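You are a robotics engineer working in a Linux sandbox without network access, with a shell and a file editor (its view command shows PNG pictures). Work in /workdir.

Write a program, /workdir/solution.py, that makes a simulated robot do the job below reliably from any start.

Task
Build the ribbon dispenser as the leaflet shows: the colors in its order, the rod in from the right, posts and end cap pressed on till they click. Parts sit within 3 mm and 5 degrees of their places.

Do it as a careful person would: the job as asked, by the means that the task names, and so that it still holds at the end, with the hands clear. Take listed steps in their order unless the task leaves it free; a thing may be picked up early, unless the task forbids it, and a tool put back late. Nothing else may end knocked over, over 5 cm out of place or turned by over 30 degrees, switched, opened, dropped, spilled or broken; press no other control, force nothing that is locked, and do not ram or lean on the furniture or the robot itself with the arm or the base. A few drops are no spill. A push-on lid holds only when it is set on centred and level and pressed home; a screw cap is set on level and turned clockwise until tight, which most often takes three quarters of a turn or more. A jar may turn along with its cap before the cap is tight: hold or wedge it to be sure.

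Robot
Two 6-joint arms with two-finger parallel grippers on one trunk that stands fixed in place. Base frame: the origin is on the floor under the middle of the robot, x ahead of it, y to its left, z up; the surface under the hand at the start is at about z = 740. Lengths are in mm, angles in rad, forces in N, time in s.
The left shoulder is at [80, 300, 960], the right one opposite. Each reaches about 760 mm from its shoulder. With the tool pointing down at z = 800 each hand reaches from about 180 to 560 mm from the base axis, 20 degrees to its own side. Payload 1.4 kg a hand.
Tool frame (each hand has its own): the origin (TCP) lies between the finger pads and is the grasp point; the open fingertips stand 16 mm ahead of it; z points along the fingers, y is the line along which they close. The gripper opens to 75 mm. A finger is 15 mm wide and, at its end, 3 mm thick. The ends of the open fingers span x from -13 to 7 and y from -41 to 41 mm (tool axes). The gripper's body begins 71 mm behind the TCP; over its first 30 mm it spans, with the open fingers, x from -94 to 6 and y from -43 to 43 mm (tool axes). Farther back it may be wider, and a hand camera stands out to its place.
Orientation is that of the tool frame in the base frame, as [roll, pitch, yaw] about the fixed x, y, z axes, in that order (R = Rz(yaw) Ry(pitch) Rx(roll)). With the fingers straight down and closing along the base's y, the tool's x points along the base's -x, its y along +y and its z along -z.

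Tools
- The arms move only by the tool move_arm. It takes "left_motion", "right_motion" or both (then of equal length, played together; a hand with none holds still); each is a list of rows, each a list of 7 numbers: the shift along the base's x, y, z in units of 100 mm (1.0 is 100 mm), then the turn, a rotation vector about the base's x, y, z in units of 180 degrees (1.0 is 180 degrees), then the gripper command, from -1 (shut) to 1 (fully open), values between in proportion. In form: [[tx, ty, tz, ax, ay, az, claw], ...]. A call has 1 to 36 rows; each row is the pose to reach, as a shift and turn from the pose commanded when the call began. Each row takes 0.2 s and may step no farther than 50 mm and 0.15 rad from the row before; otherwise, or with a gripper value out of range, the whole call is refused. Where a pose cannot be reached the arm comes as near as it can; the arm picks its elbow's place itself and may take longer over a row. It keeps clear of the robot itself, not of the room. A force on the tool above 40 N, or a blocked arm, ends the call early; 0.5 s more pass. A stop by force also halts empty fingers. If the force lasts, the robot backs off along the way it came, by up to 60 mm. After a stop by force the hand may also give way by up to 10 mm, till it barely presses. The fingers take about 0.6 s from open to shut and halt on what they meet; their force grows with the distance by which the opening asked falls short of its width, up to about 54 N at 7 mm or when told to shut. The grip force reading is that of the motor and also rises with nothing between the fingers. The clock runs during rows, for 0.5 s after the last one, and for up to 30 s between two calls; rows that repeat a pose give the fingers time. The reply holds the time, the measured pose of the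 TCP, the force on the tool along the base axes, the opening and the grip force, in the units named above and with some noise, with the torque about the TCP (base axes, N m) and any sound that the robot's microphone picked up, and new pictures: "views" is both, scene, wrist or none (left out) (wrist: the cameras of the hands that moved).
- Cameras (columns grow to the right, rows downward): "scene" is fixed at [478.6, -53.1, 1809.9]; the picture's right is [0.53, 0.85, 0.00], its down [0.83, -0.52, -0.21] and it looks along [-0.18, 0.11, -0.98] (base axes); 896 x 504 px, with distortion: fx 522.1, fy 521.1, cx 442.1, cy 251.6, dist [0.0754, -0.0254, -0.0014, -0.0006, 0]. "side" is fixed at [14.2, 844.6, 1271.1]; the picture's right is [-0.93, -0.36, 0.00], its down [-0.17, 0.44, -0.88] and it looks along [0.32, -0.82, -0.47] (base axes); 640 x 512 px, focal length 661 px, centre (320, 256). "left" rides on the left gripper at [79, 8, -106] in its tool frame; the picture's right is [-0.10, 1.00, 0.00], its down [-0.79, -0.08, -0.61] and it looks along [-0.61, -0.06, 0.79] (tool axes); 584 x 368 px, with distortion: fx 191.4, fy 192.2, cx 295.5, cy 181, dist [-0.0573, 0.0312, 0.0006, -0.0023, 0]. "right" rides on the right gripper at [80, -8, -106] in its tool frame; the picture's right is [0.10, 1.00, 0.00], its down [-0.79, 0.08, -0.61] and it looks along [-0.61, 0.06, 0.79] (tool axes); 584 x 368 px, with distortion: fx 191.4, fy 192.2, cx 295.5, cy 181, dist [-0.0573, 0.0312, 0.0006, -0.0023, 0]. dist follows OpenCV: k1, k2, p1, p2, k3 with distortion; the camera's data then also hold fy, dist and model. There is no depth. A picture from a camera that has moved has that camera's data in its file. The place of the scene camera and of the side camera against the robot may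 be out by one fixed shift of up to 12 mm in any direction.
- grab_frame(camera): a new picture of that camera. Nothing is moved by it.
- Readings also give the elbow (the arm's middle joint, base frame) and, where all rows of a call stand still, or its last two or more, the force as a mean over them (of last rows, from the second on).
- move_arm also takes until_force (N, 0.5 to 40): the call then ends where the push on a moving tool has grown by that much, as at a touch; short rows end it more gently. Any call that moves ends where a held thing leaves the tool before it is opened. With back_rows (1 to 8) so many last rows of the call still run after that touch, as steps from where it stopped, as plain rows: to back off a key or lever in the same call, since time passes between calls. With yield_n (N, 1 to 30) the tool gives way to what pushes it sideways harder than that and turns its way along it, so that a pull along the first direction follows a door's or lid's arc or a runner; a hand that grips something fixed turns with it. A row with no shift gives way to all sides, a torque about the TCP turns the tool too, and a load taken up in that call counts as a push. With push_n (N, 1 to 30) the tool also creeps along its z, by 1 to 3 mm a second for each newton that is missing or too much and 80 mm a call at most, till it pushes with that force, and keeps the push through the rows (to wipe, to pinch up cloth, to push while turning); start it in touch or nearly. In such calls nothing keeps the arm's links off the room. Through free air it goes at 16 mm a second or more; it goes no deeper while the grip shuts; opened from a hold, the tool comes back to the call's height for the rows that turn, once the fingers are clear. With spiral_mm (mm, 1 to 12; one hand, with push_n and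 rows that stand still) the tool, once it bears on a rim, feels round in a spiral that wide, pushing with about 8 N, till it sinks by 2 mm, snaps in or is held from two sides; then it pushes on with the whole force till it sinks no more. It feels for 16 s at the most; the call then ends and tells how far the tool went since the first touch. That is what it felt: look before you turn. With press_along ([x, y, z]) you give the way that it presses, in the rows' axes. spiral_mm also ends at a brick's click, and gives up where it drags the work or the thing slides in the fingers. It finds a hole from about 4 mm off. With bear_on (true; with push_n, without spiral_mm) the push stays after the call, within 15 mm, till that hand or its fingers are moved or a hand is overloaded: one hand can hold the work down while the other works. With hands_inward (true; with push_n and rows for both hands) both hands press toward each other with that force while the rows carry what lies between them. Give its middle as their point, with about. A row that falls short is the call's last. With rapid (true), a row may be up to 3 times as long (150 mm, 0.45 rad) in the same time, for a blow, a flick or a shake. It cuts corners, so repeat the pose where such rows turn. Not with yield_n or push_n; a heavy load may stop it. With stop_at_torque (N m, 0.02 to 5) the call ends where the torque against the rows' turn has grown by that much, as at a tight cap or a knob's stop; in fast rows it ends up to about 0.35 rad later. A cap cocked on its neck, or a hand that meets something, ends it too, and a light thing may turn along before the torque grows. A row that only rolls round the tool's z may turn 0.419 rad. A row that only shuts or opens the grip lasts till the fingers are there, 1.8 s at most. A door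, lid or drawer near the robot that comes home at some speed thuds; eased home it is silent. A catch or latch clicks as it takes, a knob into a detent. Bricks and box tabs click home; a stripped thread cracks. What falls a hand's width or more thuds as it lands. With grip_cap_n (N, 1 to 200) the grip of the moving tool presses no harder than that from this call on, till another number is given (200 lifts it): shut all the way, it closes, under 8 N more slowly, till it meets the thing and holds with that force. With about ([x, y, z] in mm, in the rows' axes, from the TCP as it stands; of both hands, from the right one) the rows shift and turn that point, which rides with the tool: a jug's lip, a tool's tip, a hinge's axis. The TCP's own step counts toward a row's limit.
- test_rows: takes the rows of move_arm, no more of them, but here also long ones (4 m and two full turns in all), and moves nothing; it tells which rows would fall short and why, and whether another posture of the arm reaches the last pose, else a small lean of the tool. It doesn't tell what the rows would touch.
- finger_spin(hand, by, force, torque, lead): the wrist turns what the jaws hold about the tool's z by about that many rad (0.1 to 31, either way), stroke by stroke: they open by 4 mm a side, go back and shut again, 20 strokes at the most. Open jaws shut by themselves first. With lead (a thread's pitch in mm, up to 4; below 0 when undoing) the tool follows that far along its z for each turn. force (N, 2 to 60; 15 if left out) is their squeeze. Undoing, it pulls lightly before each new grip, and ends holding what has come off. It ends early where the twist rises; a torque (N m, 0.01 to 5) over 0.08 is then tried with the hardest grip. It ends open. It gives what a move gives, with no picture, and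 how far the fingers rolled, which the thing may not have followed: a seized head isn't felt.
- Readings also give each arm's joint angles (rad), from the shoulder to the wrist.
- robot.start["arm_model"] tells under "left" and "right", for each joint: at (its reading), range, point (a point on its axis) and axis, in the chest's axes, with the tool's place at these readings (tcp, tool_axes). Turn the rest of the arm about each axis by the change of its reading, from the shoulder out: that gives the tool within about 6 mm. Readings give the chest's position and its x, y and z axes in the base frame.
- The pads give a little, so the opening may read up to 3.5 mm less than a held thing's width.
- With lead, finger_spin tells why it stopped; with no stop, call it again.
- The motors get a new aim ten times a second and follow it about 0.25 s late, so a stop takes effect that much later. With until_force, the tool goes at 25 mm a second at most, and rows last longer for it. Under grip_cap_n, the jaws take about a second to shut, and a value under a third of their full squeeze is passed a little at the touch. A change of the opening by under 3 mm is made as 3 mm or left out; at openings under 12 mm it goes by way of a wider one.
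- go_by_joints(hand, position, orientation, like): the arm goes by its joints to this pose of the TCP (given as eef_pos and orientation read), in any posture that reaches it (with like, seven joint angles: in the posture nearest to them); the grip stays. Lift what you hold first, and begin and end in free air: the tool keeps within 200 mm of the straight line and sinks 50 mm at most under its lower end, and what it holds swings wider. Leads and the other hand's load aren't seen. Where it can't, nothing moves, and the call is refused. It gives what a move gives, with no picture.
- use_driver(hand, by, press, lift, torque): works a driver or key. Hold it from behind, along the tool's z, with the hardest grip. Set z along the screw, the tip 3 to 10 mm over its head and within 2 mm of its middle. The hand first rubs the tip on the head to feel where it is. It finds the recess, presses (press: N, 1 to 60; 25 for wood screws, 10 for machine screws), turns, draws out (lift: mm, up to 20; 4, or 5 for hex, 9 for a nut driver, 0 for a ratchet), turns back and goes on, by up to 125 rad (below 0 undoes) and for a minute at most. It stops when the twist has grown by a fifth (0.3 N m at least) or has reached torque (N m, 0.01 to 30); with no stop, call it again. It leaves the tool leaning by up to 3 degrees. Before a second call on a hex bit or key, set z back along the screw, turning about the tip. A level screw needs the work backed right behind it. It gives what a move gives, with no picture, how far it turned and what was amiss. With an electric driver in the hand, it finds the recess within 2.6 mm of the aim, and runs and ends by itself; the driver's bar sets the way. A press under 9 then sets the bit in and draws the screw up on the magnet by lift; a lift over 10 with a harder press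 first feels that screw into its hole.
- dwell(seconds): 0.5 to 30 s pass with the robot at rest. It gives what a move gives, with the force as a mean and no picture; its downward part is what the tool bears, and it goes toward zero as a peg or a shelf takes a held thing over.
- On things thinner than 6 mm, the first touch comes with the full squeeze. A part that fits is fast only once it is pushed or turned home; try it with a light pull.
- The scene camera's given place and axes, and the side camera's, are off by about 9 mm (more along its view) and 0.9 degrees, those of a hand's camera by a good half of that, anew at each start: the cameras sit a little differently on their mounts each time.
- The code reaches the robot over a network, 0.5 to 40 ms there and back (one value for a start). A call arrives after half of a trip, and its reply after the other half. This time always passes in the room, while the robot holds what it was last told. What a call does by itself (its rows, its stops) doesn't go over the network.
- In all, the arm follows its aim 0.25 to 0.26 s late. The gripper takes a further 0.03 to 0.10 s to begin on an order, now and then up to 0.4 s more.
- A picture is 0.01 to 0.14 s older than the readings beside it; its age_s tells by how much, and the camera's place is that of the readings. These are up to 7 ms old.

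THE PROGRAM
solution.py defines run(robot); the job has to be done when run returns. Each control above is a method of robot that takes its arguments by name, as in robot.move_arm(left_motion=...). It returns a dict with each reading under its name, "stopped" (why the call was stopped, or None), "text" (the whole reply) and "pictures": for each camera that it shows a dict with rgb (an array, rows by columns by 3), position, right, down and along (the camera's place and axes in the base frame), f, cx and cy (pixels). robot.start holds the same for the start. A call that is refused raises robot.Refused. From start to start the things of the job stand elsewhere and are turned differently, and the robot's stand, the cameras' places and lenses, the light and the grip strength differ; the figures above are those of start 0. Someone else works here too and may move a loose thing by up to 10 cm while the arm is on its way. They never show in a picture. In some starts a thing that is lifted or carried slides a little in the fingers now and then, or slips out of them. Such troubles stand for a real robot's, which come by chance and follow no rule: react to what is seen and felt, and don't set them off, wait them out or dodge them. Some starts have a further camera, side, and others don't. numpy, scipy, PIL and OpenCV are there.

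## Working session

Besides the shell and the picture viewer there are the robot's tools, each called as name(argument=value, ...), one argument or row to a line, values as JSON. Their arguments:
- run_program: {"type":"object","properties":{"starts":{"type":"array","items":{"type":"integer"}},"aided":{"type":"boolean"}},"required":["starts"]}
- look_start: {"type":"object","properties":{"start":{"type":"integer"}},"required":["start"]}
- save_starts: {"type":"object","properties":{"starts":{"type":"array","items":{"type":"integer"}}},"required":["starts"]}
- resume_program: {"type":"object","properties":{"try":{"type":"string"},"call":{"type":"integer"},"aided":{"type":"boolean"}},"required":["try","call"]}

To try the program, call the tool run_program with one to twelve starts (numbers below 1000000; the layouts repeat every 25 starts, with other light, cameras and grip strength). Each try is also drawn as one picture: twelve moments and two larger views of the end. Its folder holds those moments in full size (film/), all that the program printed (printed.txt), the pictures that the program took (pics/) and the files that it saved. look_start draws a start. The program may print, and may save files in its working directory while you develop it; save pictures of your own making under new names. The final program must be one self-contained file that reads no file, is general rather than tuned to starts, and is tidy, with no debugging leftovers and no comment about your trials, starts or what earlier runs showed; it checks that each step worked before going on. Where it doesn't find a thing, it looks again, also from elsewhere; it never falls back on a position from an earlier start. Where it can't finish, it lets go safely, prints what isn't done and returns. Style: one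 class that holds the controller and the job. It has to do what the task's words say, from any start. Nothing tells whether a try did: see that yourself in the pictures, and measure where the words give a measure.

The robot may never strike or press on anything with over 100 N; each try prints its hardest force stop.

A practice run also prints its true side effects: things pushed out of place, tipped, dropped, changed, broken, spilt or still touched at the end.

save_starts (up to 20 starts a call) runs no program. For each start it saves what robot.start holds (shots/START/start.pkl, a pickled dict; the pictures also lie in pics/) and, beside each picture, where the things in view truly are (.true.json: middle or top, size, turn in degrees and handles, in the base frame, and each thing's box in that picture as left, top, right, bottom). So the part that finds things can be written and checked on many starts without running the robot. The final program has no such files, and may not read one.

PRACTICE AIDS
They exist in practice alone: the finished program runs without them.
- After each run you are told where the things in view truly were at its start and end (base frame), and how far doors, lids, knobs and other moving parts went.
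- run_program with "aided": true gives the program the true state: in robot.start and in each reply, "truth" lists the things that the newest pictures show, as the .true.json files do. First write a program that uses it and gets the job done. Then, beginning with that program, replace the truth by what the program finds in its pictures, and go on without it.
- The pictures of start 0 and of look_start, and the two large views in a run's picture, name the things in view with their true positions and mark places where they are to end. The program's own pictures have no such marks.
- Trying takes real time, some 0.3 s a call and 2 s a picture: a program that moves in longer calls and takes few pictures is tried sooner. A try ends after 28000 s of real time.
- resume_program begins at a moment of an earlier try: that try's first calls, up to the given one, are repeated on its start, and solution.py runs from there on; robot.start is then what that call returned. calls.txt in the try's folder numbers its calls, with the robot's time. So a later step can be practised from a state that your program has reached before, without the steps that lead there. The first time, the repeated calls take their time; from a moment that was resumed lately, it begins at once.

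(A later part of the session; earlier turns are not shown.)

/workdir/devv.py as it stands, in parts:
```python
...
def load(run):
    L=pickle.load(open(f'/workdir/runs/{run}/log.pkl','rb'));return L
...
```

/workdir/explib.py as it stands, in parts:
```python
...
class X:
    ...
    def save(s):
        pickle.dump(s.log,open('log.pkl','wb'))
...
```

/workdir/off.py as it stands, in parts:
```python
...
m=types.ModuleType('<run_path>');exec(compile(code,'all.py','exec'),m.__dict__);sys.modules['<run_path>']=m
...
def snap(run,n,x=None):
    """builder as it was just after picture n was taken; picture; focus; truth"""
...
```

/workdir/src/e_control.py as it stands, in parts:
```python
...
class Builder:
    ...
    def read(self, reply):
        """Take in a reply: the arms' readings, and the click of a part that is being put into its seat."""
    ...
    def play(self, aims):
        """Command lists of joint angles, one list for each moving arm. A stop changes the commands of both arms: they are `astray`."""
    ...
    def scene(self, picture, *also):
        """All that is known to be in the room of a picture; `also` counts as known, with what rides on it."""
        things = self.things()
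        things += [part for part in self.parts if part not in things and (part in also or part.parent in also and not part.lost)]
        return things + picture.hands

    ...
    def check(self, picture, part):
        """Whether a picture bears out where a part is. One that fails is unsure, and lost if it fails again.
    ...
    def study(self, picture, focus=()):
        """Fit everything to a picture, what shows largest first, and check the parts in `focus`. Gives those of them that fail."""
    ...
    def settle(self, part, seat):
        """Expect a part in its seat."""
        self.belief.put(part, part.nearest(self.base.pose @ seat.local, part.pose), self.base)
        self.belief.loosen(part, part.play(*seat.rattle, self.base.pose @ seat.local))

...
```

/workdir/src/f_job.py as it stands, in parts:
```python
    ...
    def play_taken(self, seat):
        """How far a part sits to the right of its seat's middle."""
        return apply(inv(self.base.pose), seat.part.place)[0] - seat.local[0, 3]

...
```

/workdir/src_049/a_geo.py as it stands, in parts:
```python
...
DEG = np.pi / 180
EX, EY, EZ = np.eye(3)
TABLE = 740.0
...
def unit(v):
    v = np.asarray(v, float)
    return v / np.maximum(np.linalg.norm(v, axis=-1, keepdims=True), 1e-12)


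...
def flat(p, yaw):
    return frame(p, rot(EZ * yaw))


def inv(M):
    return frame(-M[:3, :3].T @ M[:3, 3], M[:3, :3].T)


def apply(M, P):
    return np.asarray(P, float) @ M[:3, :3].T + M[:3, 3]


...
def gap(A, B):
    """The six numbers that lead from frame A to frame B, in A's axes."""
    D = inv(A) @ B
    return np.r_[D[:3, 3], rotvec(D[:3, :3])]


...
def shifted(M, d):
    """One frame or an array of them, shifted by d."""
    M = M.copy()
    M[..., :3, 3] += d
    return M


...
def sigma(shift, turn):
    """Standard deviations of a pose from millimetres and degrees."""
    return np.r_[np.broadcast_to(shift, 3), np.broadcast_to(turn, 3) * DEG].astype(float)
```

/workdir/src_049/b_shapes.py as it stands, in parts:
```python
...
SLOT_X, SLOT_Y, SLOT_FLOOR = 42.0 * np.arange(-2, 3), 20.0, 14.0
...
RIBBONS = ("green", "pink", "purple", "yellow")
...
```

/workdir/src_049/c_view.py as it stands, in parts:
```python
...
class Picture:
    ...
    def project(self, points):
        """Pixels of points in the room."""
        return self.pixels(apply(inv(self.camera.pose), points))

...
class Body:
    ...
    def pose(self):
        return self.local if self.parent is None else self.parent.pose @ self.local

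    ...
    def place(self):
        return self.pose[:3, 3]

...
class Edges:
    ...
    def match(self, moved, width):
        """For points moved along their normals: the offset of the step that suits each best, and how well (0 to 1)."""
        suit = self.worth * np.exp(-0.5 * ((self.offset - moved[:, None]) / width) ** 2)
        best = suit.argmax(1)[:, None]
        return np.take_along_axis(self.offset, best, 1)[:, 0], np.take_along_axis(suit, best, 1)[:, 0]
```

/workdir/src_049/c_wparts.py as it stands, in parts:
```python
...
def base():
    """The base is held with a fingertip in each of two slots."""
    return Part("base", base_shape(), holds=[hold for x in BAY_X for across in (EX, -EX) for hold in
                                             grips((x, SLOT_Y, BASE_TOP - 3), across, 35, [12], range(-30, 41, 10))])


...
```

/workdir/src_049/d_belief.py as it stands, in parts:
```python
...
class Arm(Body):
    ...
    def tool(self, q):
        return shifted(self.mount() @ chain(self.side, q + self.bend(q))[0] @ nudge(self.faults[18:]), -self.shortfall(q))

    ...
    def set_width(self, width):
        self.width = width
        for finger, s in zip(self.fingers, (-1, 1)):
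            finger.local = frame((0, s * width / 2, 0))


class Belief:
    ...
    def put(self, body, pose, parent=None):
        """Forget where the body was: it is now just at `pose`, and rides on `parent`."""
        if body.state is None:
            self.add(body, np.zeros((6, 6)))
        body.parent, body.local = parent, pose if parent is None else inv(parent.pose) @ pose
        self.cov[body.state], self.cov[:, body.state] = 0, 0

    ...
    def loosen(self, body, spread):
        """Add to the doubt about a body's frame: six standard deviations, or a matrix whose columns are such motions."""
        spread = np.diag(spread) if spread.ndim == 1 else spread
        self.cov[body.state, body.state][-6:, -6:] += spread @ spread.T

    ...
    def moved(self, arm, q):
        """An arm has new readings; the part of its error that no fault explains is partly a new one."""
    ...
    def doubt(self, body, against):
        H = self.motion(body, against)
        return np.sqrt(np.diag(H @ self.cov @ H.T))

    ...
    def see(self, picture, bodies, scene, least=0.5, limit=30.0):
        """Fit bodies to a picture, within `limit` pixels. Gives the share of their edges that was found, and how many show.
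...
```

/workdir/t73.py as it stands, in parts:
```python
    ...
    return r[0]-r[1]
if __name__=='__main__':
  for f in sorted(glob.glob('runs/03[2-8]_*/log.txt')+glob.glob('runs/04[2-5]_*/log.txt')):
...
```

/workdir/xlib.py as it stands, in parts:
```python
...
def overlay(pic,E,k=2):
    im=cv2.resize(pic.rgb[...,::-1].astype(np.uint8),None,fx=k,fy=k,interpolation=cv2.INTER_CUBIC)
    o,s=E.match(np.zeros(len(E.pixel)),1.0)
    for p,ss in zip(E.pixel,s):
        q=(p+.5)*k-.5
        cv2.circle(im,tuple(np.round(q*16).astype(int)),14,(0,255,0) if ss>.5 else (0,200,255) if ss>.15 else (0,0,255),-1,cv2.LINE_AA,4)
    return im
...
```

View /tmp/v.png

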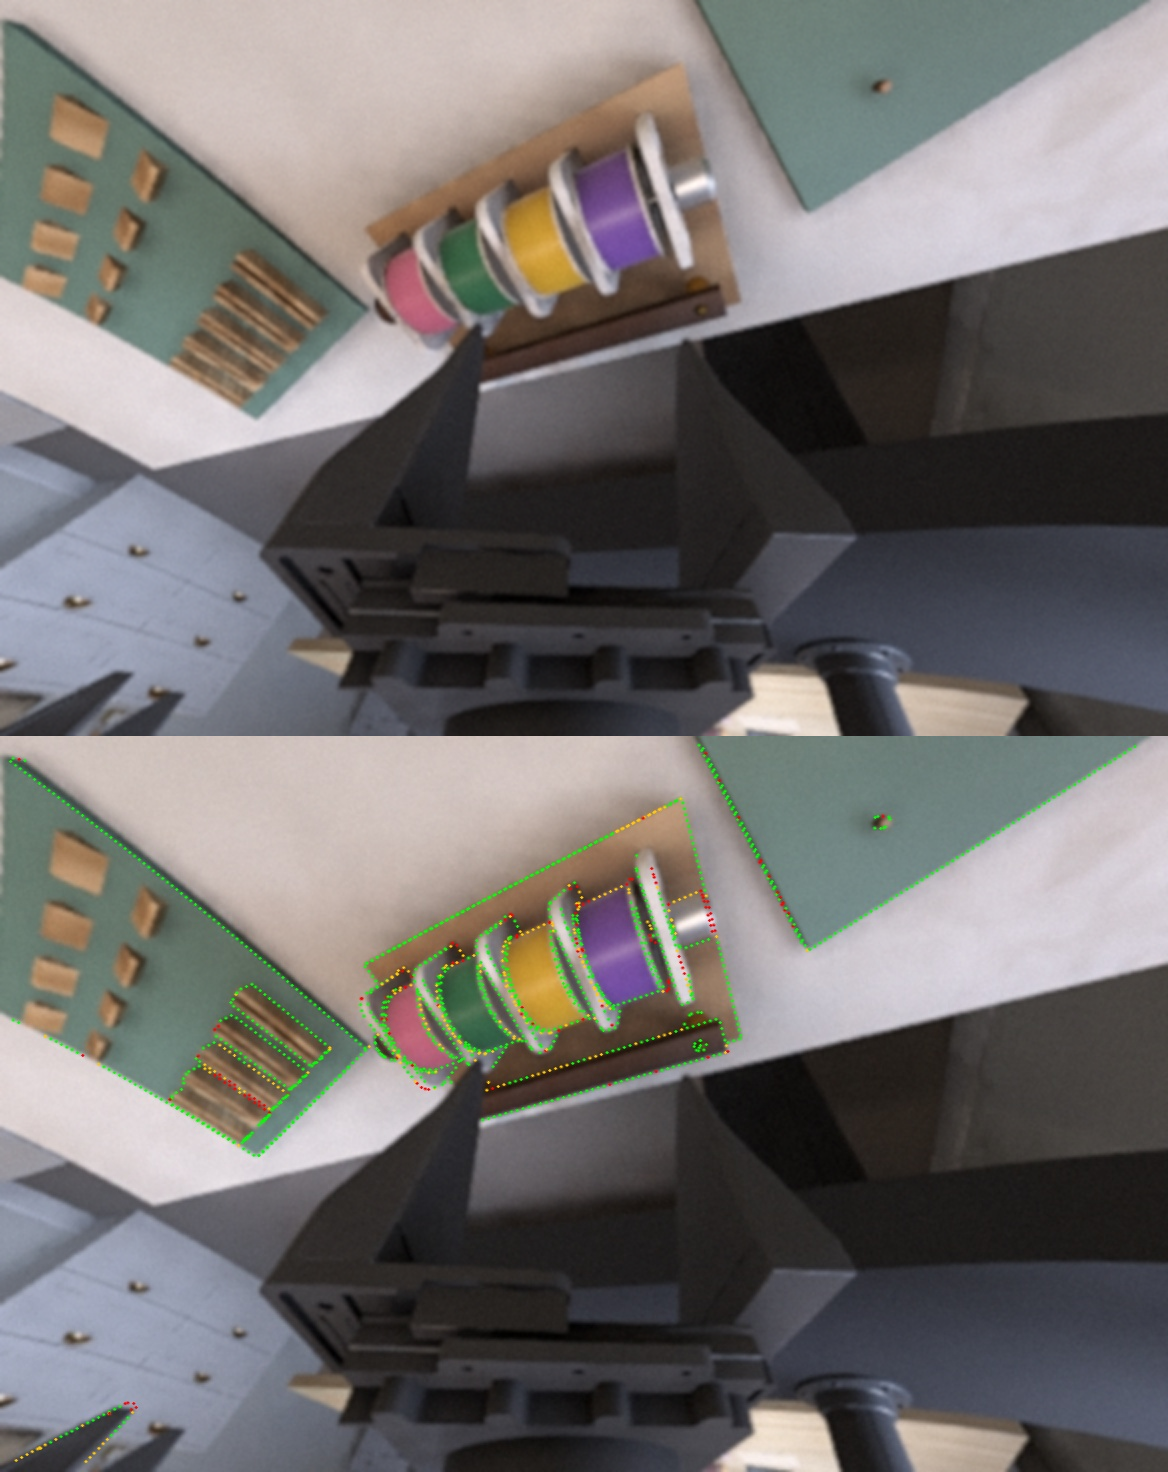

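```bash
cd /workdir && cat > scan.py <<'E'
import glob,pickle,re
for d in sorted(glob.glob('runs/*')):
    S=sorted(glob.glob(d+'/snap*.pkl'))
    if not S: continue
    try:
        L,cam,p,truth,_=pickle.load(open(S[-1],'rb'))
    except Exception as e: print(d,'ERR',e);continue
    if truth:
        log=open(d+'/log.txt').read()
        print(d,len(S),log.count('s inspect'),[t['centre'] for t in truth if 'purple' in t['name']])
E
python3 scan.py; python3 - <<'E'
import pickle,glob
L,cam,p,truth,_=pickle.load(open(sorted(glob.glob('/workdir/runs/047_*/snap*.pkl'))[-1],'rb'))
for t in truth: print(t)
E
```

```text
runs/025_start11 93 2 [[418.0, -82.0, 794.0]]
runs/025_start13 95 3 [[411.0, -60.0, 794.0]]
runs/025_start15 82 2 [[383.0, 77.0, 794.0]]
runs/025_start2 113 1 [[422.0, -65.0, 794.0]]
runs/025_start5 89 1 [[400.0, -39.0, 794.0]]
runs/025_start9 96 0 [[410.0, -54.0, 794.0]]
runs/027_start16 86 2 [[399.0, -60.0, 794.0]]
runs/027_start18 92 2 [[424.0, -52.0, 794.0]]
runs/027_start21 96 3 [[417.0, -74.0, 794.0]]
runs/027_start22 91 1 [[415.0, -64.0, 794.0]]
runs/027_start23 85 1 [[412.0, -22.0, 794.0]]
runs/027_start24 82 1 [[420.0, -53.0, 794.0]]
runs/028_start21 15 3 [[418.0, -73.0, 794.0]]
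runs/029_start21 8 2 [[418.0, -74.0, 794.0]]
runs/030_start18 82 0 [[463.0, 367.0, 776.0]]
runs/030_start23 194 0 [[360.0, 433.0, 776.0]]
runs/030_start24 78 0 [[506.0, 373.0, 776.0]]
runs/030_start3 151 0 [[375.0, 374.0, 776.0]]
runs/031_start24 34 0 [[506.0, 373.0, 776.0]]
runs/031_start3 67 0 [[375.0, 374.0, 776.0]]
runs/032_start1 53 0 [[560.0, 339.0, 776.0]]
runs/032_start16 83 0 [[446.0, 306.0, 776.0]]
runs/032_start18 64 0 [[463.0, 367.0, 776.0]]
runs/032_start23 100 0 [[360.0, 433.0, 776.0]]
runs/032_start4 192 0 [[482.0, 495.0, 776.0]]
runs/032_start8 43 0 [[412.0, 423.0, 776.0]]
runs/033_start1 96 0 [[560.0, 339.0, 776.0]]
runs/033_start11 71 0 [[498.0, 279.0, 776.0]]
runs/033_start13 127 0 [[470.0, 325.0, 776.0]]
runs/033_start18 74 0 [[463.0, 367.0, 776.0]]
runs/033_start6 93 0 [[435.0, 358.0, 776.0]]
runs/033_start8 151 0 [[412.0, 423.0, 776.0]]
runs/034_start14 107 1 [[415.0, 98.0, 794.0]]
runs/034_start15 117 2 [[383.0, 72.0, 794.0]]
runs/034_start2 199 3 [[968.0, 139.0, 768.0]]
runs/034_start20 133 1 [[394.0, 66.0, 794.0]]
runs/034_start5 111 1 [[392.0, -40.0, 794.0]]
runs/034_start9 100 1 [[402.0, -54.0, 794.0]]
runs/037_start56 8 0 [[399.0, 7.0, 794.0]]
runs/039_start62 3 0 [[406.0, -27.0, 794.0]]
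runs/040_start62 3 0 [[406.0, -27.0, 794.0]]
runs/047_start12 107 3 [[413.0, -23.0, 794.0]]
runs/047_start21 115 2 [[421.0, -73.0, 794.0]]
runs/047_start3 93 2 [[415.0, -54.0, 794.0]]
runs/047_start9 109 2 [[404.0, -52.0, 794.0]]
{'name': 'dispenser base', 'centre': [383.0, 9.0, 758.0], 'size': [216.0, 136.0, 36.0], 'yaw': -89.0, 'tilt': 0, 'foot_top_z': [740.0, 776.0]}
{'name': 'white divider', 'centre': [403.0, -33.0, 785.0], 'size': [6.0, 70.0, 62.0], 'yaw': -89.0, 'tilt': 0, 'foot_top_z': [754.0, 816.0]}
{'name': 'white divider', 'centre': [402.0, 9.0, 785.0], 'size': [6.0, 70.0, 62.0], 'yaw': -89.0, 'tilt': 0, 'foot_top_z': [754.0, 816.0]}
{'name': 'white divider', 'centre': [403.0, -73.0, 785.0], 'size': [6.0, 70.0, 62.0], 'yaw': 91.0, 'tilt': 4, 'foot_top_z': [754.0, 816.0]}
{'name': 'white divider', 'centre': [402.0, 52.0, 785.0], 'size': [6.0, 70.0, 62.0], 'yaw': -89.0, 'tilt': 0, 'foot_top_z': [754.0, 816.0]}
{'name': 'white divider', 'centre': [402.0, 94.0, 785.0], 'size': [6.0, 70.0, 62.0], 'yaw': -89.0, 'tilt': 0, 'foot_top_z': [754.0, 816.0]}
{'name': 'pink ribbon spool', 'centre': [402.0, 73.0, 794.0], 'size': [56.0, 56.0, 30.0], 'yaw': 1.0, 'tilt': 90, 'foot_top_z': [761.0, 827.0]}
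{'name': 'green ribbon spool', 'centre': [403.0, 30.0, 794.0], 'size': [56.0, 56.0, 30.0], 'yaw': -179.0, 'tilt': 90, 'foot_top_z': [764.0, 824.0]}
{'name': 'yellow ribbon spool', 'centre': [404.0, -11.0, 794.0], 'size': [56.0, 56.0, 30.0], 'yaw': -179.0, 'tilt': 90, 'foot_top_z': [765.0, 823.0]}
{'name': 'purple ribbon spool', 'centre': [404.0, -52.0, 794.0], 'size': [56.0, 56.0, 30.0], 'yaw': 1.0, 'tilt': 90, 'foot_top_z': [760.0, 828.0]}
{'name': 'spool rod', 'centre': [402.0, 11.0, 794.0], 'size': [22.0, 22.0, 210.0], 'yaw': 1.0, 'tilt': 90, 'foot_top_z': [778.0, 810.0]}
{'name': 'dark guide bar', 'centre': [453.0, -303.0, 760.0], 'size': [196.0, 18.0, 9.0], 'yaw': -79.0, 'tilt': 0, 'foot_top_z': [756.0, 765.0]}
{'name': 'rod end cap', 'centre': [401.0, 112.0, 794.0], 'size': [22.0, 22.0, 22.0], 'yaw': -174.0, 'tilt': 90, 'foot_top_z': [783.0, 805.0]}
{'name': 'brass guide post', 'centre': [316.0, -166.0, 755.0], 'size': [16.0, 16.0, 30.0], 'yaw': -58.0, 'tilt': 0, 'foot_top_z': [740.0, 770.0]}
{'name': 'brass guide post', 'centre': [350.0, -324.0, 763.0], 'size': [16.0, 16.0, 30.0], 'yaw': -111.0, 'tilt': 0, 'foot_top_z': [748.0, 778.0]}
{'name': 'rod board', 'centre': [448.0, -304.0, 752.0], 'size': [260.0, 220.0, 25.0], 'yaw': -79.0, 'tilt': 0, 'foot_top_z': [740.0, 765.0]}
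```

```bash
cd /workdir && for d in runs/04[2368]_* runs/050_*; do echo "$d $(grep -c 's centre' $d/log.txt) $(grep -c 's push_rod_home' $d/log.txt) $(tail -15 $d/log.txt | grep -E 'misfit (.* spool|rod|end cap)' | sed -E 's/.*misfit [a-z ]+\[ *([-0-9.]+) +([-0-9.]+) +([-0-9.]+) *\] \[ *([-0-9.]+) +([-0-9.]+) +([-0-9.]+) *\].*/\1(\5)/' | tr '\n' ' ')"; done
```

```text
runs/042_start44 1 0 -1.(-1.2) -0.1(-2.1) 0.1(-1.3) -0.9(0.2) 0.4(-0.) 0.1(0.3) 
runs/042_start64 0 0 1.(0.3) 1.9(1.7) -1.3(0.3) 0.2(0.3) 2.3(-0.2) 1.(0.3) 1.9(1.7) -1.3(0.3) 0.2(0.3) 
runs/042_start65 2 0 -0.3(-1.) -0.5(-1.5) 0.5(-1.2) -0.3(-1.2) -0.3(-0.1) 0.5(-0.) 
runs/042_start70 1 0 1.4(-1.4) -1.3(-1.1) -1.1(-1.) -0.2(-1.7) -0.(0.) 1.(-0.1) 
runs/042_start71 1 0 -0.2(0.4) 0.3(-0.2) -1.(-0.1) -0.1(-0.2) -0.8(0.) 0.6(-0.5) 
runs/042_start72 0 0 0.2(-0.7) 0.3(-0.3) -1.7(-0.1) 0.1(0.5) 0.6(-0.) 0.9(-0.3) 
runs/042_start73 0 0 -0.3(-0.6) -0.6(0.4) 0.2(0.1) -1.5(0.3) -2.6(-0.) -0.9(-0.1) 
runs/042_start74 3 0 -0.5(-0.8) 0.2(-0.9) 0.2(0.) -0.9(-1.) 0.9(-0.4) 0.8(-0.6) 
runs/043_start64 0 1 -0.3(-0.6) 1.4(-0.4) 0.6(-0.) -1.5(0.5) -0.(0.) 1.3(0.1) 
runs/043_start75 2 0 -0.4(1.3) -1.1(-0.2) -0.6(-1.2) -0.3(-1.2) -0.4(0.1) 1.1(-0.4) 
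runs/043_start76 3 1 0.8(-1.7) 0.4(-2.1) 0.2(-1.6) 2.1(-1.) 0.(0.) 1.6(-0.3) 
runs/043_start77 1 1 -1.4(-1.2) -1.7(-0.5) -1.2(-0.7) -0.6(-1.) -0.(0.) 1.4(-0.4) 
runs/043_start78 4 0 -0.6(-1.) 0.9(-1.2) -0.5(-0.8) 1.(-1.5) -0.1(-0.1) 0.7(-0.6) 
runs/043_start79 1 0 0.4(-1.9) 0.3(-2.2) -0.4(-1.5) -0.1(-0.5) -0.1(0.) 0.6(-0.) 
runs/043_start80 1 0 -0.7(-0.5) -1.(-0.6) -1.(-0.2) -0.2(0.4) -1.9(0.) -0.(-0.1) 
runs/043_start81 1 0 0.8(0.3) -0.6(0.4) -0.5(-0.1) -0.5(-1.5) 0.1(0.1) 0.2(-0.3) 
runs/046_start92 0 0 -0.9(-0.7) -0.2(0.) -0.9(0.4) -1.(0.2) -0.3(-0.) -0.5(0.) 
runs/046_start93 1 0 -1.5(-1.3) -0.4(-2.) 1.6(-1.3) 0.(-0.9) 0.(0.) -0.1(-0.4) 
runs/046_start94 0 0 -0.2(-0.9) 0.3(-0.9) -0.7(-0.5) -1.(-0.3) -1.(-0.) -0.2(0.1) 
runs/046_start95 0 0 -0.3(0.3) 0.3(-0.4) -0.1(-0.2) -0.8(-0.) -1.2(0.) 0.7(-0.2) 
runs/046_start96 0 0 0.6(-0.9) 0.3(-1.5) 0.2(-1.4) -1.1(-0.6) -1.9(0.) 0.1(-0.4) 
runs/046_start97 0 0 1.1(-1.2) 0.2(-0.9) -0.2(0.2) -0.2(-0.) 0.(0.) -0.3(-0.1) 
runs/048_start100 0 0 -0.2(-0.4) -1.5(-0.7) 0.6(-0.9) -0.6(-0.2) -1.5(0.) 0.2(-0.1) 
runs/048_start101 1 1 1.4(-1.) -0.5(-1.3) 0.6(-0.8) -0.8(-0.3) 0.(0.) 2.1(0.) 
runs/048_start102 0 0 -0.6(-1.1) 0.5(-0.) -0.4(0.2) -1.1(0.5) 0.9(-0.) 0.7(-0.1) 
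runs/048_start103 0 0 -1.(-1.1) 0.7(-1.) 0.7(0.1) -0.(-0.1) 0.(0.) -0.2(-0.1) 
runs/048_start104 1 0 0.9(-1.2) -0.5(-1.6) 0.5(-1.7) -1.1(-1.2) 0.5(0.) 1.(0.) 
runs/048_start105 1 0 -1.3(-1.) -1.1(-0.9) -1.1(0.9) -1.4(0.2) -0.9(-0.) 0.9(0.) 
runs/048_start106 1 0 0.7(-0.5) -0.6(-1.6) 0.6(-1.2) -0.9(-0.9) -2.2(0.) -0.9(-0.1) 
runs/048_start107 3 0 -1.2(0.1) 0.6(-0.3) -0.9(-1.3) 0.2(-0.3) 0.6(0.) -0.(-0.7) 
runs/048_start108 0 0 -0.2(-0.7) 1.1(-0.3) 0.3(0.9) -1.(0.6) -1.1(0.) -0.1(0.1) 
runs/048_start109 0 0 -0.9(-0.) -0.3(-0.2) -0.2(0.4) -0.5(0.5) -1.3(0.) 0.9(-3.7) 
runs/048_start98 2 0 -0.9(-0.8) 1.(-0.7) 0.4(-0.3) -0.4(0.3) 0.7(0.) 0.8(-0.4) 
runs/048_start99 1 0 -0.8(-0.1) -1.2(-0.7) -0.6(-0.2) -0.6(0.4) 0.4(0.) 0.5(-0.3) 
runs/050_start110 1 1 0.6(-1.1) 1.7(-1.6) 0.2(-1.1) 0.2(-0.6) 0.(0.) 1.3(-0.1) 
runs/050_start115 1 1 -0.5(-1.1) -0.8(-1.7) 0.2(-1.9) -0.9(-1.8) -0.(0.) 2.1(-1.3) 
runs/050_start121 0 0 -0.1(-1.3) 0.2(-1.4) -0.(-0.) -0.1(-0.3) -0.8(-0.) -0.8(-0.2) 
```

```bash
cd /workdir && cat > sp1.py <<'E'
from off import *
import re
def true_x(truth):
    T=lambda n:[t for t in truth if n in t['name']]
    b=T('base');dv=[t for t in T('divider') if abs(t['centre'][2]-785)<2]
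    if not b or len(dv)<3: return None
    b=b[0];M=flat((*b['centre'][:2],TABLE),b['yaw']*DEG)
    res=[0.]
    for t in dv:
        u=apply(inv(M),t['centre'])[0];k=np.abs(SLOT_X-u).argmin()
        if not t['tilt'] and 0<k<4: res.append(u-SLOT_X[k])
    for t in T('post'):
        u=apply(inv(M),t['centre'])[0]
        if abs(abs(u)-84)<2 and t['centre'][2]>778: res.append(u-84*np.sign(u))
    o=np.mean(res)
    return {n:apply(inv(M),T(n)[0]['centre'])[0]-o for n in ('pink','green','yellow','purple','spool rod','cap') if T(n)}
def inspections():
    for d in sorted(sum((glob.glob('/workdir/runs/%s_*'%r) for r in RUNS),[])):
        run=os.path.basename(d);lines=open(d+'/log.txt').read().split('\n')
        vs=[int(m.group(1)) for l in lines if (m:=re.match(r' +v(\d+) [lr] \[base,divi.*bar\]',l))]
        for a,b in zip(vs,vs[1:]):
            if b==a+1: yield run,a,b
RUNS=('025','027','034','047')
if __name__=='__main__':
  rows=[]
  for run,a,b in inspections():
    for n in (a,b):
        try: x,p,focus,truth=snap(run,n)
        except Exception as e: print(run,n,'ERR',repr(e)[:80]);continue
        tx=true_x(truth)
        if not tx: continue
        seats=[s for s in x.seats if s.drop and s.part]
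        for s in seats:
            x.belief.put(s.part,x.base.pose@shifted(s.local,EX*np.clip(x.play_taken(s),-3,3)),x.base);x.belief.loosen(s.part,s.part.play((2,.4,.3),float(sys.argv[1]),x.base.pose@s.local))
        x.study(p,[x.base])
        for s in seats:
            c=s.name.split()[0]
            if c in tx and abs(tx[c])<5:
                e=apply(inv(x.base.pose@s.local),p.camera.place)
                rows.append((np.arcsin(unit(e)[0])/DEG,np.linalg.norm(e),tx[c],x.play_taken(s),x.belief.doubt(s.part,x.base)[0],list(RIBBONS).index(c),gap(x.base.pose@s.local,s.part.pose)[4]/DEG))
  R=np.array(rows);np.save('/tmp/R.npy',R);print(len(R))
  for lo,hi in ((-90,-45),(-45,-30),(-30,-15),(-15,0),(0,15),(15,30),(30,45),(45,90)):
    k=(R[:,0]>=lo)&(R[:,0]<hi)&(R[:,4]<1);e=R[k,3]-R[k,2]
    if k.any(): print(lo,hi,k.sum(),'bias %.2f sd %.2f max %.2f tilt %.2f'%(e.mean(),e.std(),np.abs(e).max(),R[k,6].mean()))
E
python3 sp1.py 1; python3 sp1.py 0.15
```

```text
0
0Traceback (most recent call last):
  File "/workdir/sp1.py", line 43, in <module>
    k=(R[:,0]>=lo)&(R[:,0]<hi)&(R[:,4]<1);e=R[k,3]-R[k,2]
       ~^^^^^
IndexError: too many indices for array: array is 1-dimensional, but 2 were indexed
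Traceback (most recent call last):
  File "/workdir/sp1.py", line 43, in <module>
    k=(R[:,0]>=lo)&(R[:,0]<hi)&(R[:,4]<1);e=R[k,3]-R[k,2]
       ~^^^^^
IndexError: too many indices for array: array is 1-dimensional, but 2 were indexed
```

```bash
cd /workdir && for r in 025_start11 027_start16 034_start15 047_start3; do echo == $r; grep -A6 's inspect' runs/$r/log.txt | cut -c1-150 | head -16; done
```

```text
== 025_start11
398 697s inspect
  vantage -> (3.0 <373 20 895|yaw -116 lean 4 side 5>) 0.1s
398 697s park right
    v88 l [base,divi,divi,divi,divi,divi,pink,gree,yell,purp,rod,end ,post,post,bar] base7 base7 rod 9 spoo8 pink8 gree8 gree8 yell6 yell6 purp8 bar7 
  vantage -> (2.7 <421 -87 891|yaw -4 lean 16 side 1>) 0.1s
401 710s park left
    v89 r [base,divi,divi,divi,divi,divi,pink,gree,yell,purp,rod,end ,post,post,bar] base9 rod 9 spoo9 purp8 yell8 yell8 gree8 pink8 rod6 rod6 bar5 ba
--
422 743s inspect
  vantage -> (2.8 <414 67 891|yaw 52 lean 1 side -9>) 0.1s
    v92 l [base,divi,divi,divi,divi,divi,pink,gree,yell,purp,rod,end ,post,post,bar] spoo9 base8 gree7 gree8 pink7 pink8 yell8 end 9 divi5 divi6 divi9
  vantage -> (2.4 <411 -36 868|yaw 0 lean 10 side 2>) 0.1s
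424 748s park left
    v93 r [base,divi,divi,divi,divi,divi,pink,gree,yell,purp,rod,end ,post,post,bar] base7 base7 spoo9 rod 9 yell8 yell8 purp9 gree8 pink8 rod7 rod7 b
427 755s park left
== 027_start16
388 688s inspect
  vantage -> (2.9 <376 36 880|yaw -127 lean 9 side 11>) 0.2s
388 688s park right
    v82 l [base,divi,divi,divi,divi,divi,pink,gree,yell,purp,rod,end ,post,post,bar] base7 base7 rod 9 spoo9 pink8 pink8 gree8 yell6 yell6 purp7 purp8
  vantage -> (2.7 <402 -37 882|yaw 13 lean 7 side 0>) 0.2s
392 705s park left
    v83 r [base,divi,divi,divi,divi,divi,pink,gree,yell,purp,rod,end ,post,post,bar] base8 base8 spoo9 rod 9 purp8 purp8 yell8 yell8 gree8 gree8 pink8
--
405 738s inspect
  vantage -> (2.2 <330 21 867|yaw -88 lean 1 side 1>) 0.1s
    v85 l [base,divi,divi,divi,divi,divi,pink,gree,yell,purp,rod,end ,post,post,bar] base8 rod 9 pink8 gree8 yell6 yell6 purp6 purp7 bar5 bar5 end 8 e
  vantage -> (2.6 <391 -52 875|yaw 45 lean 13 side 2>) 0.2s
407 740s park left
    v86 r [base,divi,divi,divi,divi,divi,pink,gree,yell,purp,rod,end ,post,post,bar] base8 base8 spoo8 rod 10 purp8 purp8 yell8 yell8 gree7 gree8 rod5
410 750s park left
== 034_start15
480 876s inspect
  vantage -> (2.6 <387 212 872|yaw 1 lean 9 side -3>) 0.2s
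480 876s park right
    v113 l [base,divi,divi,divi,divi,divi,pink,gree,yell,purp,rod,end ,post,post,bar] base6 base6 spoo8 rod 8 pink6 pink7 gree8 gree7 yell6 yell6 purp
  vantage -> (3.0 <370 60 884|yaw 132 lean 0 side -7>) 0.1s
483 886s park left
    v114 r [base,divi,divi,divi,divi,divi,pink,gree,yell,purp,rod,end ,post,post,bar] base8 base8 spoo9 rod 10 purp8 yell8 yell8 gree7 gree7 rod5 rod6
--
499 926s inspect
  vantage -> (2.2 <378 199 880|yaw 36 lean 0 side 0>) 0.1s
    v116 l [base,divi,divi,divi,divi,divi,pink,gree,yell,purp,rod,end ,post,post,bar] spoo8 base6 base6 rod 8 gree7 gree8 pink8 yell7 yell8 purp6 purp
  vantage -> (3.0 <378 21 879|yaw -21 lean 1 side 10>) 0.1s
    v117 r [base,divi,divi,divi,divi,divi,pink,gree,yell,purp,rod,end ,post,post,bar] base8 rod 9 spoo9 purp8 yell8 gree7 gree7 pink8 pink8 rod5 rod5 
503 934s park left
504 938s park right
== 047_start3
285 463s inspect
  vantage -> (2.8 <427 61 883|yaw 65 lean 3 side -5>) 0.1s
    v73 l [base,divi,divi,divi,divi,divi,pink,gree,yell,purp] spoo8 base9 gree7 gree8 pink8 yell8 yell8 divi9 divi9 divi8 post9 divi7 divi8 
  vantage -> (2.5 <392 -29 892|yaw 104 lean 3 side -9>) 0.1s
287 472s park left
    v74 r [base,divi,divi,divi,divi,divi,pink,gree,yell,purp] base9 spoo10 rod 10 purp8 yell7 yell8 gree8 pink8 divi9 divi9 divi8 divi8 divi8 divi6 di
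290 480s prepare rod rod
--
373 644s inspect
  vantage -> (2.4 <440 91 894|yaw 59 lean 1 side -5>) 0.1s
    v92 l [base,divi,divi,divi,divi,divi,pink,gree,yell,purp,rod,end ] spoo9 base9 pink8 gree8 end 9 yell9 divi9 divi8 divi8 
  vantage -> (2.6 <395 -59 906|yaw -58 lean 1 side 10>) 0.1s
375 647s park left
    v93 r [base,divi,divi,divi,divi,divi,pink,gree,yell,purp,rod,end ] base9 rod 9 yell8 yell8 purp8 gree7 gree7 rod7 rod7 bar7 divi8 divi9 divi9 post
378 654s park left
```

```bash
cd /workdir && sed -i 's/return {n:apply(inv(M),T(n)\[0\]\[.centre.\])\[0\]-o for n in (\(.*\)) if T(n)}/return {n:apply(inv(M),T(n)[0]["centre"])[0]-o-w for n,w in zip((\1),(*BAY_X,-1,-102)) if T(n)}/' sp1.py && (python3 sp1.py 1 > /tmp/a.txt 2>&1 & python3 sp1.py 0.15 > /tmp/b.txt 2>&1; wait); cat /tmp/a.txt /tmp/b.txt
```

```text
218
-90 -45 7 bias 0.36 sd 0.80 max 1.57 tilt 1.00
-45 -30 24 bias 0.05 sd 0.70 max 1.39 tilt 0.48
-30 -15 30 bias -0.17 sd 0.71 max 1.48 tilt 0.01
-15 0 16 bias -0.11 sd 0.56 max 1.63 tilt -0.04
0 15 27 bias -0.07 sd 0.64 max 2.00 tilt -0.24
15 30 33 bias 0.19 sd 0.76 max 2.56 tilt -0.53
30 45 35 bias -0.29 sd 0.78 max 2.47 tilt -0.80
45 90 14 bias -0.12 sd 0.46 max 0.83 tilt -1.38
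218
-90 -45 7 bias 0.73 sd 0.67 max 1.73 tilt 0.04
-45 -30 23 bias 0.23 sd 0.76 max 1.52 tilt 0.02
-30 -15 31 bias -0.14 sd 0.60 max 1.59 tilt -0.00
-15 0 16 bias -0.03 sd 0.70 max 1.92 tilt -0.02
0 15 27 bias -0.15 sd 0.57 max 2.00 tilt -0.01
15 30 33 bias 0.03 sd 0.69 max 2.72 tilt -0.03
30 45 35 bias -0.55 sd 0.71 max 2.57 tilt -0.04
45 90 13 bias -0.67 sd 0.46 max 1.43 tilt -0.06
```

```bash
cd /workdir && python3 - <<'E'
import numpy as np
R=np.load('/tmp/R.npy');R=R[R[:,4]<1];e=R[:,3]-R[:,2]
for c,n in enumerate(("green", "pink", "purple", "yellow")):
    k=R[:,5]==c;print(n,k.sum(),e[k].mean().round(2),e[k].std().round(2))
print(np.polyfit(R[:,2],R[:,3],1))
for lo in np.arange(-4,4):
    k=(R[:,2]>=lo)&(R[:,2]<lo+1)
    if k.any(): print(lo,k.sum(),R[k,2].mean().round(2),R[k,3].mean().round(2),e[k].std().round(2))
np.set_printoptions(precision=2,suppress=True);print(R[np.abs(e)>1.3])
E
```

```text
green 54 -0.42 0.62
pink 48 -0.59 0.63
purple 44 0.53 0.5
yellow 39 0.04 0.59
[ 0.84545626 -0.20437542]
-4 2 -3.71 -3.27 0.02
-3 13 -2.45 -2.32 0.53
-2 44 -1.72 -1.65 0.9
-1 49 -0.6 -0.62 0.7
0 48 0.34 -0.05 0.59
1 23 1.4 1.0 0.53
2 4 2.33 2.44 0.57
3 2 3.45 2.24 0.23
[[-43.52 264.32  -1.67  -0.32   0.66   2.     0.03]
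 [ 32.32 249.59   0.45  -0.89   0.49   1.     0.04]
 [ 43.02 263.56   0.45  -1.18   0.63   1.    -0.03]
 [ 40.17 257.34   3.45   2.01   0.57   1.    -0.01]
 [-45.94 277.63  -0.61   1.12   0.89   2.     0.  ]
 [-42.87 260.61  -2.    -0.48   0.62   2.     0.02]
 [  4.55 211.85  -0.81  -2.81   0.33   1.     0.02]
 [ -6.81 212.69  -1.77  -3.69   0.36   0.    -0.01]
 [ 31.28 242.94  -0.81  -3.37   0.49   1.     0.04]
 [ 22.06 224.03  -1.77  -4.49   0.41   0.     0.03]
 [ 11.47 211.86  -1.66  -2.97   0.35   3.    -0.02]
 [-19.91 200.48   0.19  -1.4    0.38   1.    -0.02]
 [-30.33 218.38  -1.77  -3.08   0.46   0.     0.  ]
 [ 51.37 277.81   0.19  -1.23   0.79   1.    -0.06]
 [ 44.11 272.13  -0.81  -2.27   0.65   1.    -0.07]
 [ 37.03 244.76   0.23  -1.37   0.55   0.    -0.11]
 [-48.28 273.9   -1.48  -0.13   0.75   2.     0.04]]
```

```bash
cd /workdir && cat > sp2.py <<'E'
from sp1 import *
def follow(x,run,n):
    y,p,focus,truth=snap(run,n)
    for a,b in zip(x.arms,y.arms): x.belief.moved(a,b.q);a.slack=b.slack;a.local=a.tool(a.q);a.set_width(b.width)
    p.camera=x.left.camera if p.camera.name=='left' else x.right.camera;p.hands=x.hands
    return p,truth
def base(x,pics):
    for p in pics: x.study(p,[x.base]+[s.part for s in x.seats if s.part])
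def reset(x,turn=None):
    for s in x.seats:
        if s.part:
            u=np.clip(x.play_taken(s),-2.5,2.5) if np.ndim(s.rattle[0]) and s.rattle[0][0]>1 else 0
            x.settle(s.part,s);s.part.local=shifted(s.part.local,u*EX)
            if turn and s.drop:
                x.belief.put(s.part,s.part.pose,x.base);x.belief.loosen(s.part,s.part.play(s.rattle[0],turn,x.base.pose@s.local))
def v_reset(x,pics):
    reset(x);base(x,pics)
def v_noconf(x,pics):
    reset(x)
    for p in pics: x.study(p,[x.base])
def v_joint(x,pics,turn=None,loose=0):
    reset(x,turn)
    for p in pics:
        x.check(p,x.base)
        x.belief.loosen(x.base,sigma(loose,loose/3))
        x.belief.see(p,[x.base]+x.dividers+list(x.spools.values()),x.scene(p),0.4,4.5)
def v_joint0(x,pics): v_joint(x,pics,0.2)
def v_loose(x,pics): v_joint(x,pics,None,1.0)
def v_div(x,pics,turn=None):
    reset(x,turn)
    for p in pics:
        x.check(p,x.base)
        x.belief.loosen(x.base,sigma(1,.2))
        x.belief.see(p,x.dividers+list(x.spools.values()),x.scene(p),0.4,4.5)
def v_div0(x,pics): v_div(x,pics,0.2)
def data():
    for run,a,b in inspections():
        tx=true_x(snap(run,a)[3]+snap(run,b)[3])
        if tx and all(abs(tx.get(c,9))<5 for c in RIBBONS): yield run,a,b,tx
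    yield '050_start115',86,87,dict(pink=-1,green=-2,yellow=-1,purple=-2.7)
if __name__=='__main__':
  D=list(data())
  for name in sys.argv[1:]:
    E=[]
    for run,a,b,tx in D:
        x,p,_,_=snap(run,a)
        def pics():
            yield p
            yield follow(x,run,b)[0]
        globals()[name](x,pics())
        E.append([x.play_taken(s)-tx[s.name.split()[0]] for s in x.seats if s.drop])
        if os.environ.get('V'): print(run,a,np.array([tx[c] for c in x.order]),np.array(E[-1]),np.array([x.play_taken(s) for s in x.seats[:5]]))
    E=np.array(E);print(name,len(E),'mean',E.mean(0),'rms %.2f'%np.sqrt((E**2).mean()),'worst',np.sort(np.abs(E).ravel())[-5:],'last',E[-1],flush=True)
E
(V=1 python3 sp2.py base > /tmp/a.txt 2>&1; python3 sp2.py v_reset v_noconf v_div0 >> /tmp/a.txt 2>&1 ) & python3 sp2.py v_joint v_joint0 v_loose v_div > /tmp/b.txt 2>&1; wait; cat /tmp/a.txt /tmp/b.txt
```

```text
025_start11 88 [-0.69 -1.69 -2.59 -2.54] [ 0.06 -0.01  0.54  0.31] [-0.09 -0.01  0.3   0.43 -0.7 ]
025_start11 92 [-0.69 -1.69 -0.59 -0.55] [-0.33 -0.24  0.61 -0.55] [ 0.26 -0.12  0.37  0.52 -0.11]
025_start13 88 [-1.82  0.18 -1.82 -1.82] [-0.63 -0.51  0.6   0.47] [ 0.13 -0.33  0.08  0.44  0.45]
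025_start13 91 [ 0.18  0.18 -1.82 -1.82] [-0.94 -0.02  1.32 -0.32] [ 0.14 -0.11  0.14  0.54  0.53]
025_start13 94 [ 0.18  0.18 -1.82 -0.82] [-0.26 -0.29  1.22  1.34] [ 0.12 -0.01  0.43  0.61  0.55]
025_start15 78 [-0.52 -2.52 -0.32 -0.33] [ 0.02 -0.52  0.11  0.34] [ 0.22 -0.17 -0.07  0.    0.32]
025_start15 81 [-0.52 -0.47 -0.32 -0.33] [-0.23 -0.64 -0.37  0.02] [ 0.46 -0.32 -0.21  0.03  0.53]
025_start2 112 [ 0.9  -0.05 -0.04 -2.03] [-0.66  0.17 -0.18  0.5 ] [ 0.13  0.02  0.09  0.12 -0.22]
025_start5 88 [ 0.53  0.54  0.55 -1.46] [-0.45 -0.23 -0.1  -0.07] [-0.14 -0.02  0.18  0.12  0.33]
027_start16 82 [ 0.27 -3.71 -1.7  -1.68] [0.09 0.61 0.4  0.12] [ 0.14 -0.34  0.04  0.18  0.17]
027_start16 85 [ 0.34 -1.65 -1.64 -1.61] [0.45 0.41 1.31 0.94] [-0.08 -0.37  0.51  0.26 -0.41]
027_start18 88 [ 0.46 -2.51  0.46  1.47] [-0.96 -0.41 -0.26 -0.07] [ 0.03 -0.17 -0.05  0.37  0.4 ]
027_start18 91 [0.46 1.49 0.46 1.47] [-0.79 -0.75 -0.15  0.22] [ 0.11 -0.16  0.07  0.46  0.49]
027_start21 84 [ 3.43  1.42 -2.58 -1.57] [-0.97 -0.55 -0.05 -0.66] [ 1.29  0.8   0.1   0.22 -1.55]
027_start21 91 [-3.65  1.35  2.34 -0.63] [2.94 0.26 0.68 0.84] [0.22 0.19 0.16 0.38 0.28]
027_start21 94 [-3.65  1.35  1.34 -0.63] [ 2.94 -0.02 -0.43  0.79] [ 0.07 -0.06  0.19  0.42  0.82]
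027_start22 90 [-1. -1. -1. -2.] [0.37 0.56 1.19 1.39] [ 0.25 -0.16  0.14  0.43  0.35]
027_start23 84 [ 1.45 -0.54 -1.53 -1.52] [-0.62  0.17  0.64  0.24] [ 0.73 -0.15 -0.15  0.45  0.33]
027_start24 81 [ 0.   -0.01 -1.99 -2.02] [0.06 0.79 0.87 0.27] [ 0.2  -0.12  0.02  0.21 -0.21]
034_start14 106 [ 1.04  0.04 -0.81  0.29] [-0.83 -0.45  0.3   0.54] [-0.42 -0.26  0.07  0.2   0.31]
034_start15 113 [ 2.28  1.27 -0.73 -2.7 ] [-0.91 -0.85  0.39  0.55] [ 0.04 -0.42 -0.22  0.34 -0.63]
034_start15 116 [ 2.28  1.28 -0.73 -0.7 ] [-0.64 -0.98  0.59  0.51] [-0.09 -0.79 -0.17  0.42 -0.6 ]
034_start20 132 [-0.82  0.23  0.27 -1.72] [-0.62 -1.    0.17  0.13] [  -0.26  126.52   -0.27    0.36 -126.29]
034_start5 109 [ 0.03 -1.78  0.23 -1.49] [0.31 0.91 0.63 1.24] [-0.28  0.03  0.21  0.37  0.42]
034_start9 99 [ 0.73  0.75 -0.28 -2.27] [ 0.03 -0.5  -0.11  0.87] [-0.12 -0.08 -0.03  0.45 -0.35]
050_start115 86 [-1.  -2.  -1.  -2.7] [0.47 1.24 1.22 1.79] [ 0.34 -0.02  0.04 -0.14  0.58]
base 26 mean [-0.08 -0.11  0.43  0.45] rms 0.76 worst [1.34 1.39 1.79 2.94 2.94] last [0.47 1.24 1.22 1.79]
v_reset 26 mean [-0.07 -0.16  0.36  0.42] rms 0.73 worst [1.3  1.43 1.61 2.94 2.96] last [0.5  1.04 1.16 1.61]
v_noconf 26 mean [-0.08 -0.19  0.34  0.43] rms 0.74 worst [1.3  1.32 1.62 2.94 2.96] last [0.48 1.03 1.15 1.62]
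Traceback (most recent call last):
  File "/workdir/sp2.py", line 50, in <module>
    globals()[name](x,pics())
    ~~~~~~~~~~~~~~~^^^^^^^^^^
  File "/workdir/sp2.py", line 35, in v_div0
    def v_div0(x,pics): v_div(x,pics,0.2)
                        ~~~~~^^^^^^^^^^^^
  File "/workdir/sp2.py", line 34, in v_div
    x.belief.see(p,x.dividers+list(x.spools.values()),x.scene(p),0.4,4.5)
    ~~~~~~~~~~~~^^^^^^^^^^^^^^^^^^^^^^^^^^^^^^^^^^^^^^^^^^^^^^^^^^^^^^^^^
  File "all.py", line 1090, in see
    edges = Edges(picture, bodies, scene)
  File "all.py", line 523, in __init__
    own, streak = np.array([scene.index(b) for b in bodies])[self.body], self.girth > 0
                            ~~~~~~~~~~~^^^
ValueError: <<run_path>.Part object at 0x7fe9428e4770> is not in list
Traceback (most recent call last):
  File "/workdir/sp2.py", line 50, in <module>
    globals()[name](x,pics())
    ~~~~~~~~~~~~~~~^^^^^^^^^^
  File "/workdir/sp2.py", line 26, in v_joint
    x.belief.see(p,[x.base]+x.dividers+list(x.spools.values()),x.scene(p),0.4,4.5)
    ~~~~~~~~~~~~^^^^^^^^^^^^^^^^^^^^^^^^^^^^^^^^^^^^^^^^^^^^^^^^^^^^^^^^^^^^^^^^^^
  File "all.py", line 1090, in see
    edges = Edges(picture, bodies, scene)
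  File "all.py", line 523, in __init__
    own, streak = np.array([scene.index(b) for b in bodies])[self.body], self.girth > 0
                            ~~~~~~~~~~~^^^
ValueError: <<run_path>.Part object at 0x7f15f9674770> is not in list
```

```bash
cd /workdir && python3 - <<'E'
from sp2 import *
ims=[]
for n in (91,94):
    x,p,f,truth=snap('027_start21',n)
    for t in truth:
        if 'divider' in t['name'] or 'ribbon' in t['name'] or 'base' in t['name']: print(n,t['name'],t['centre'],t['yaw'],t['tilt'])
    x.study(p,f);overlay(x,p,'/tmp/o.png',4)
    c=p.project(x.spools['green'].place[None])[0].astype(int)*4
    raw=cv2.resize(p.rgb[...,::-1].astype(np.uint8),None,fx=4,fy=4,interpolation=cv2.INTER_CUBIC)
    crop=lambda im:cv2.getRectSubPix(im,(700,600),tuple(map(float,c)))
    ims.append(np.hstack([crop(raw),crop(cv2.imread('/tmp/o.png'))]))
cv2.imwrite('/tmp/v.png',np.vstack(ims))
E
```

```text
91 dispenser base [398.0, -11.0, 758.0] -91.0 0
91 white divider [417.0, -96.0, 785.0] -91.0 0
91 white divider [418.0, -54.0, 785.0] -91.0 0
91 white divider [418.0, -12.0, 785.0] -91.0 0
91 white divider [419.0, 30.0, 785.0] -91.0 0
91 white divider [419.0, 73.0, 785.0] -91.0 0
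91 pink ribbon spool [419.0, 55.0, 794.0] -1.0 90
91 green ribbon spool [419.0, 8.0, 794.0] -1.0 90
91 yellow ribbon spool [419.0, -35.0, 794.0] -1.0 90
91 purple ribbon spool [417.0, -74.0, 794.0] -1.0 90
94 dispenser base [398.0, -11.0, 758.0] -91.0 0
94 white divider [417.0, -96.0, 785.0] -91.0 0
94 white divider [418.0, -54.0, 785.0] -91.0 0
94 white divider [418.0, -12.0, 785.0] -91.0 0
94 white divider [419.0, 30.0, 785.0] -91.0 0
94 white divider [419.0, 73.0, 785.0] -91.0 0
94 pink ribbon spool [419.0, 55.0, 794.0] -1.0 90
94 green ribbon spool [419.0, 8.0, 794.0] -1.0 90
94 yellow ribbon spool [419.0, -34.0, 794.0] -1.0 90
94 purple ribbon spool [417.0, -74.0, 794.0] -1.0 90
```

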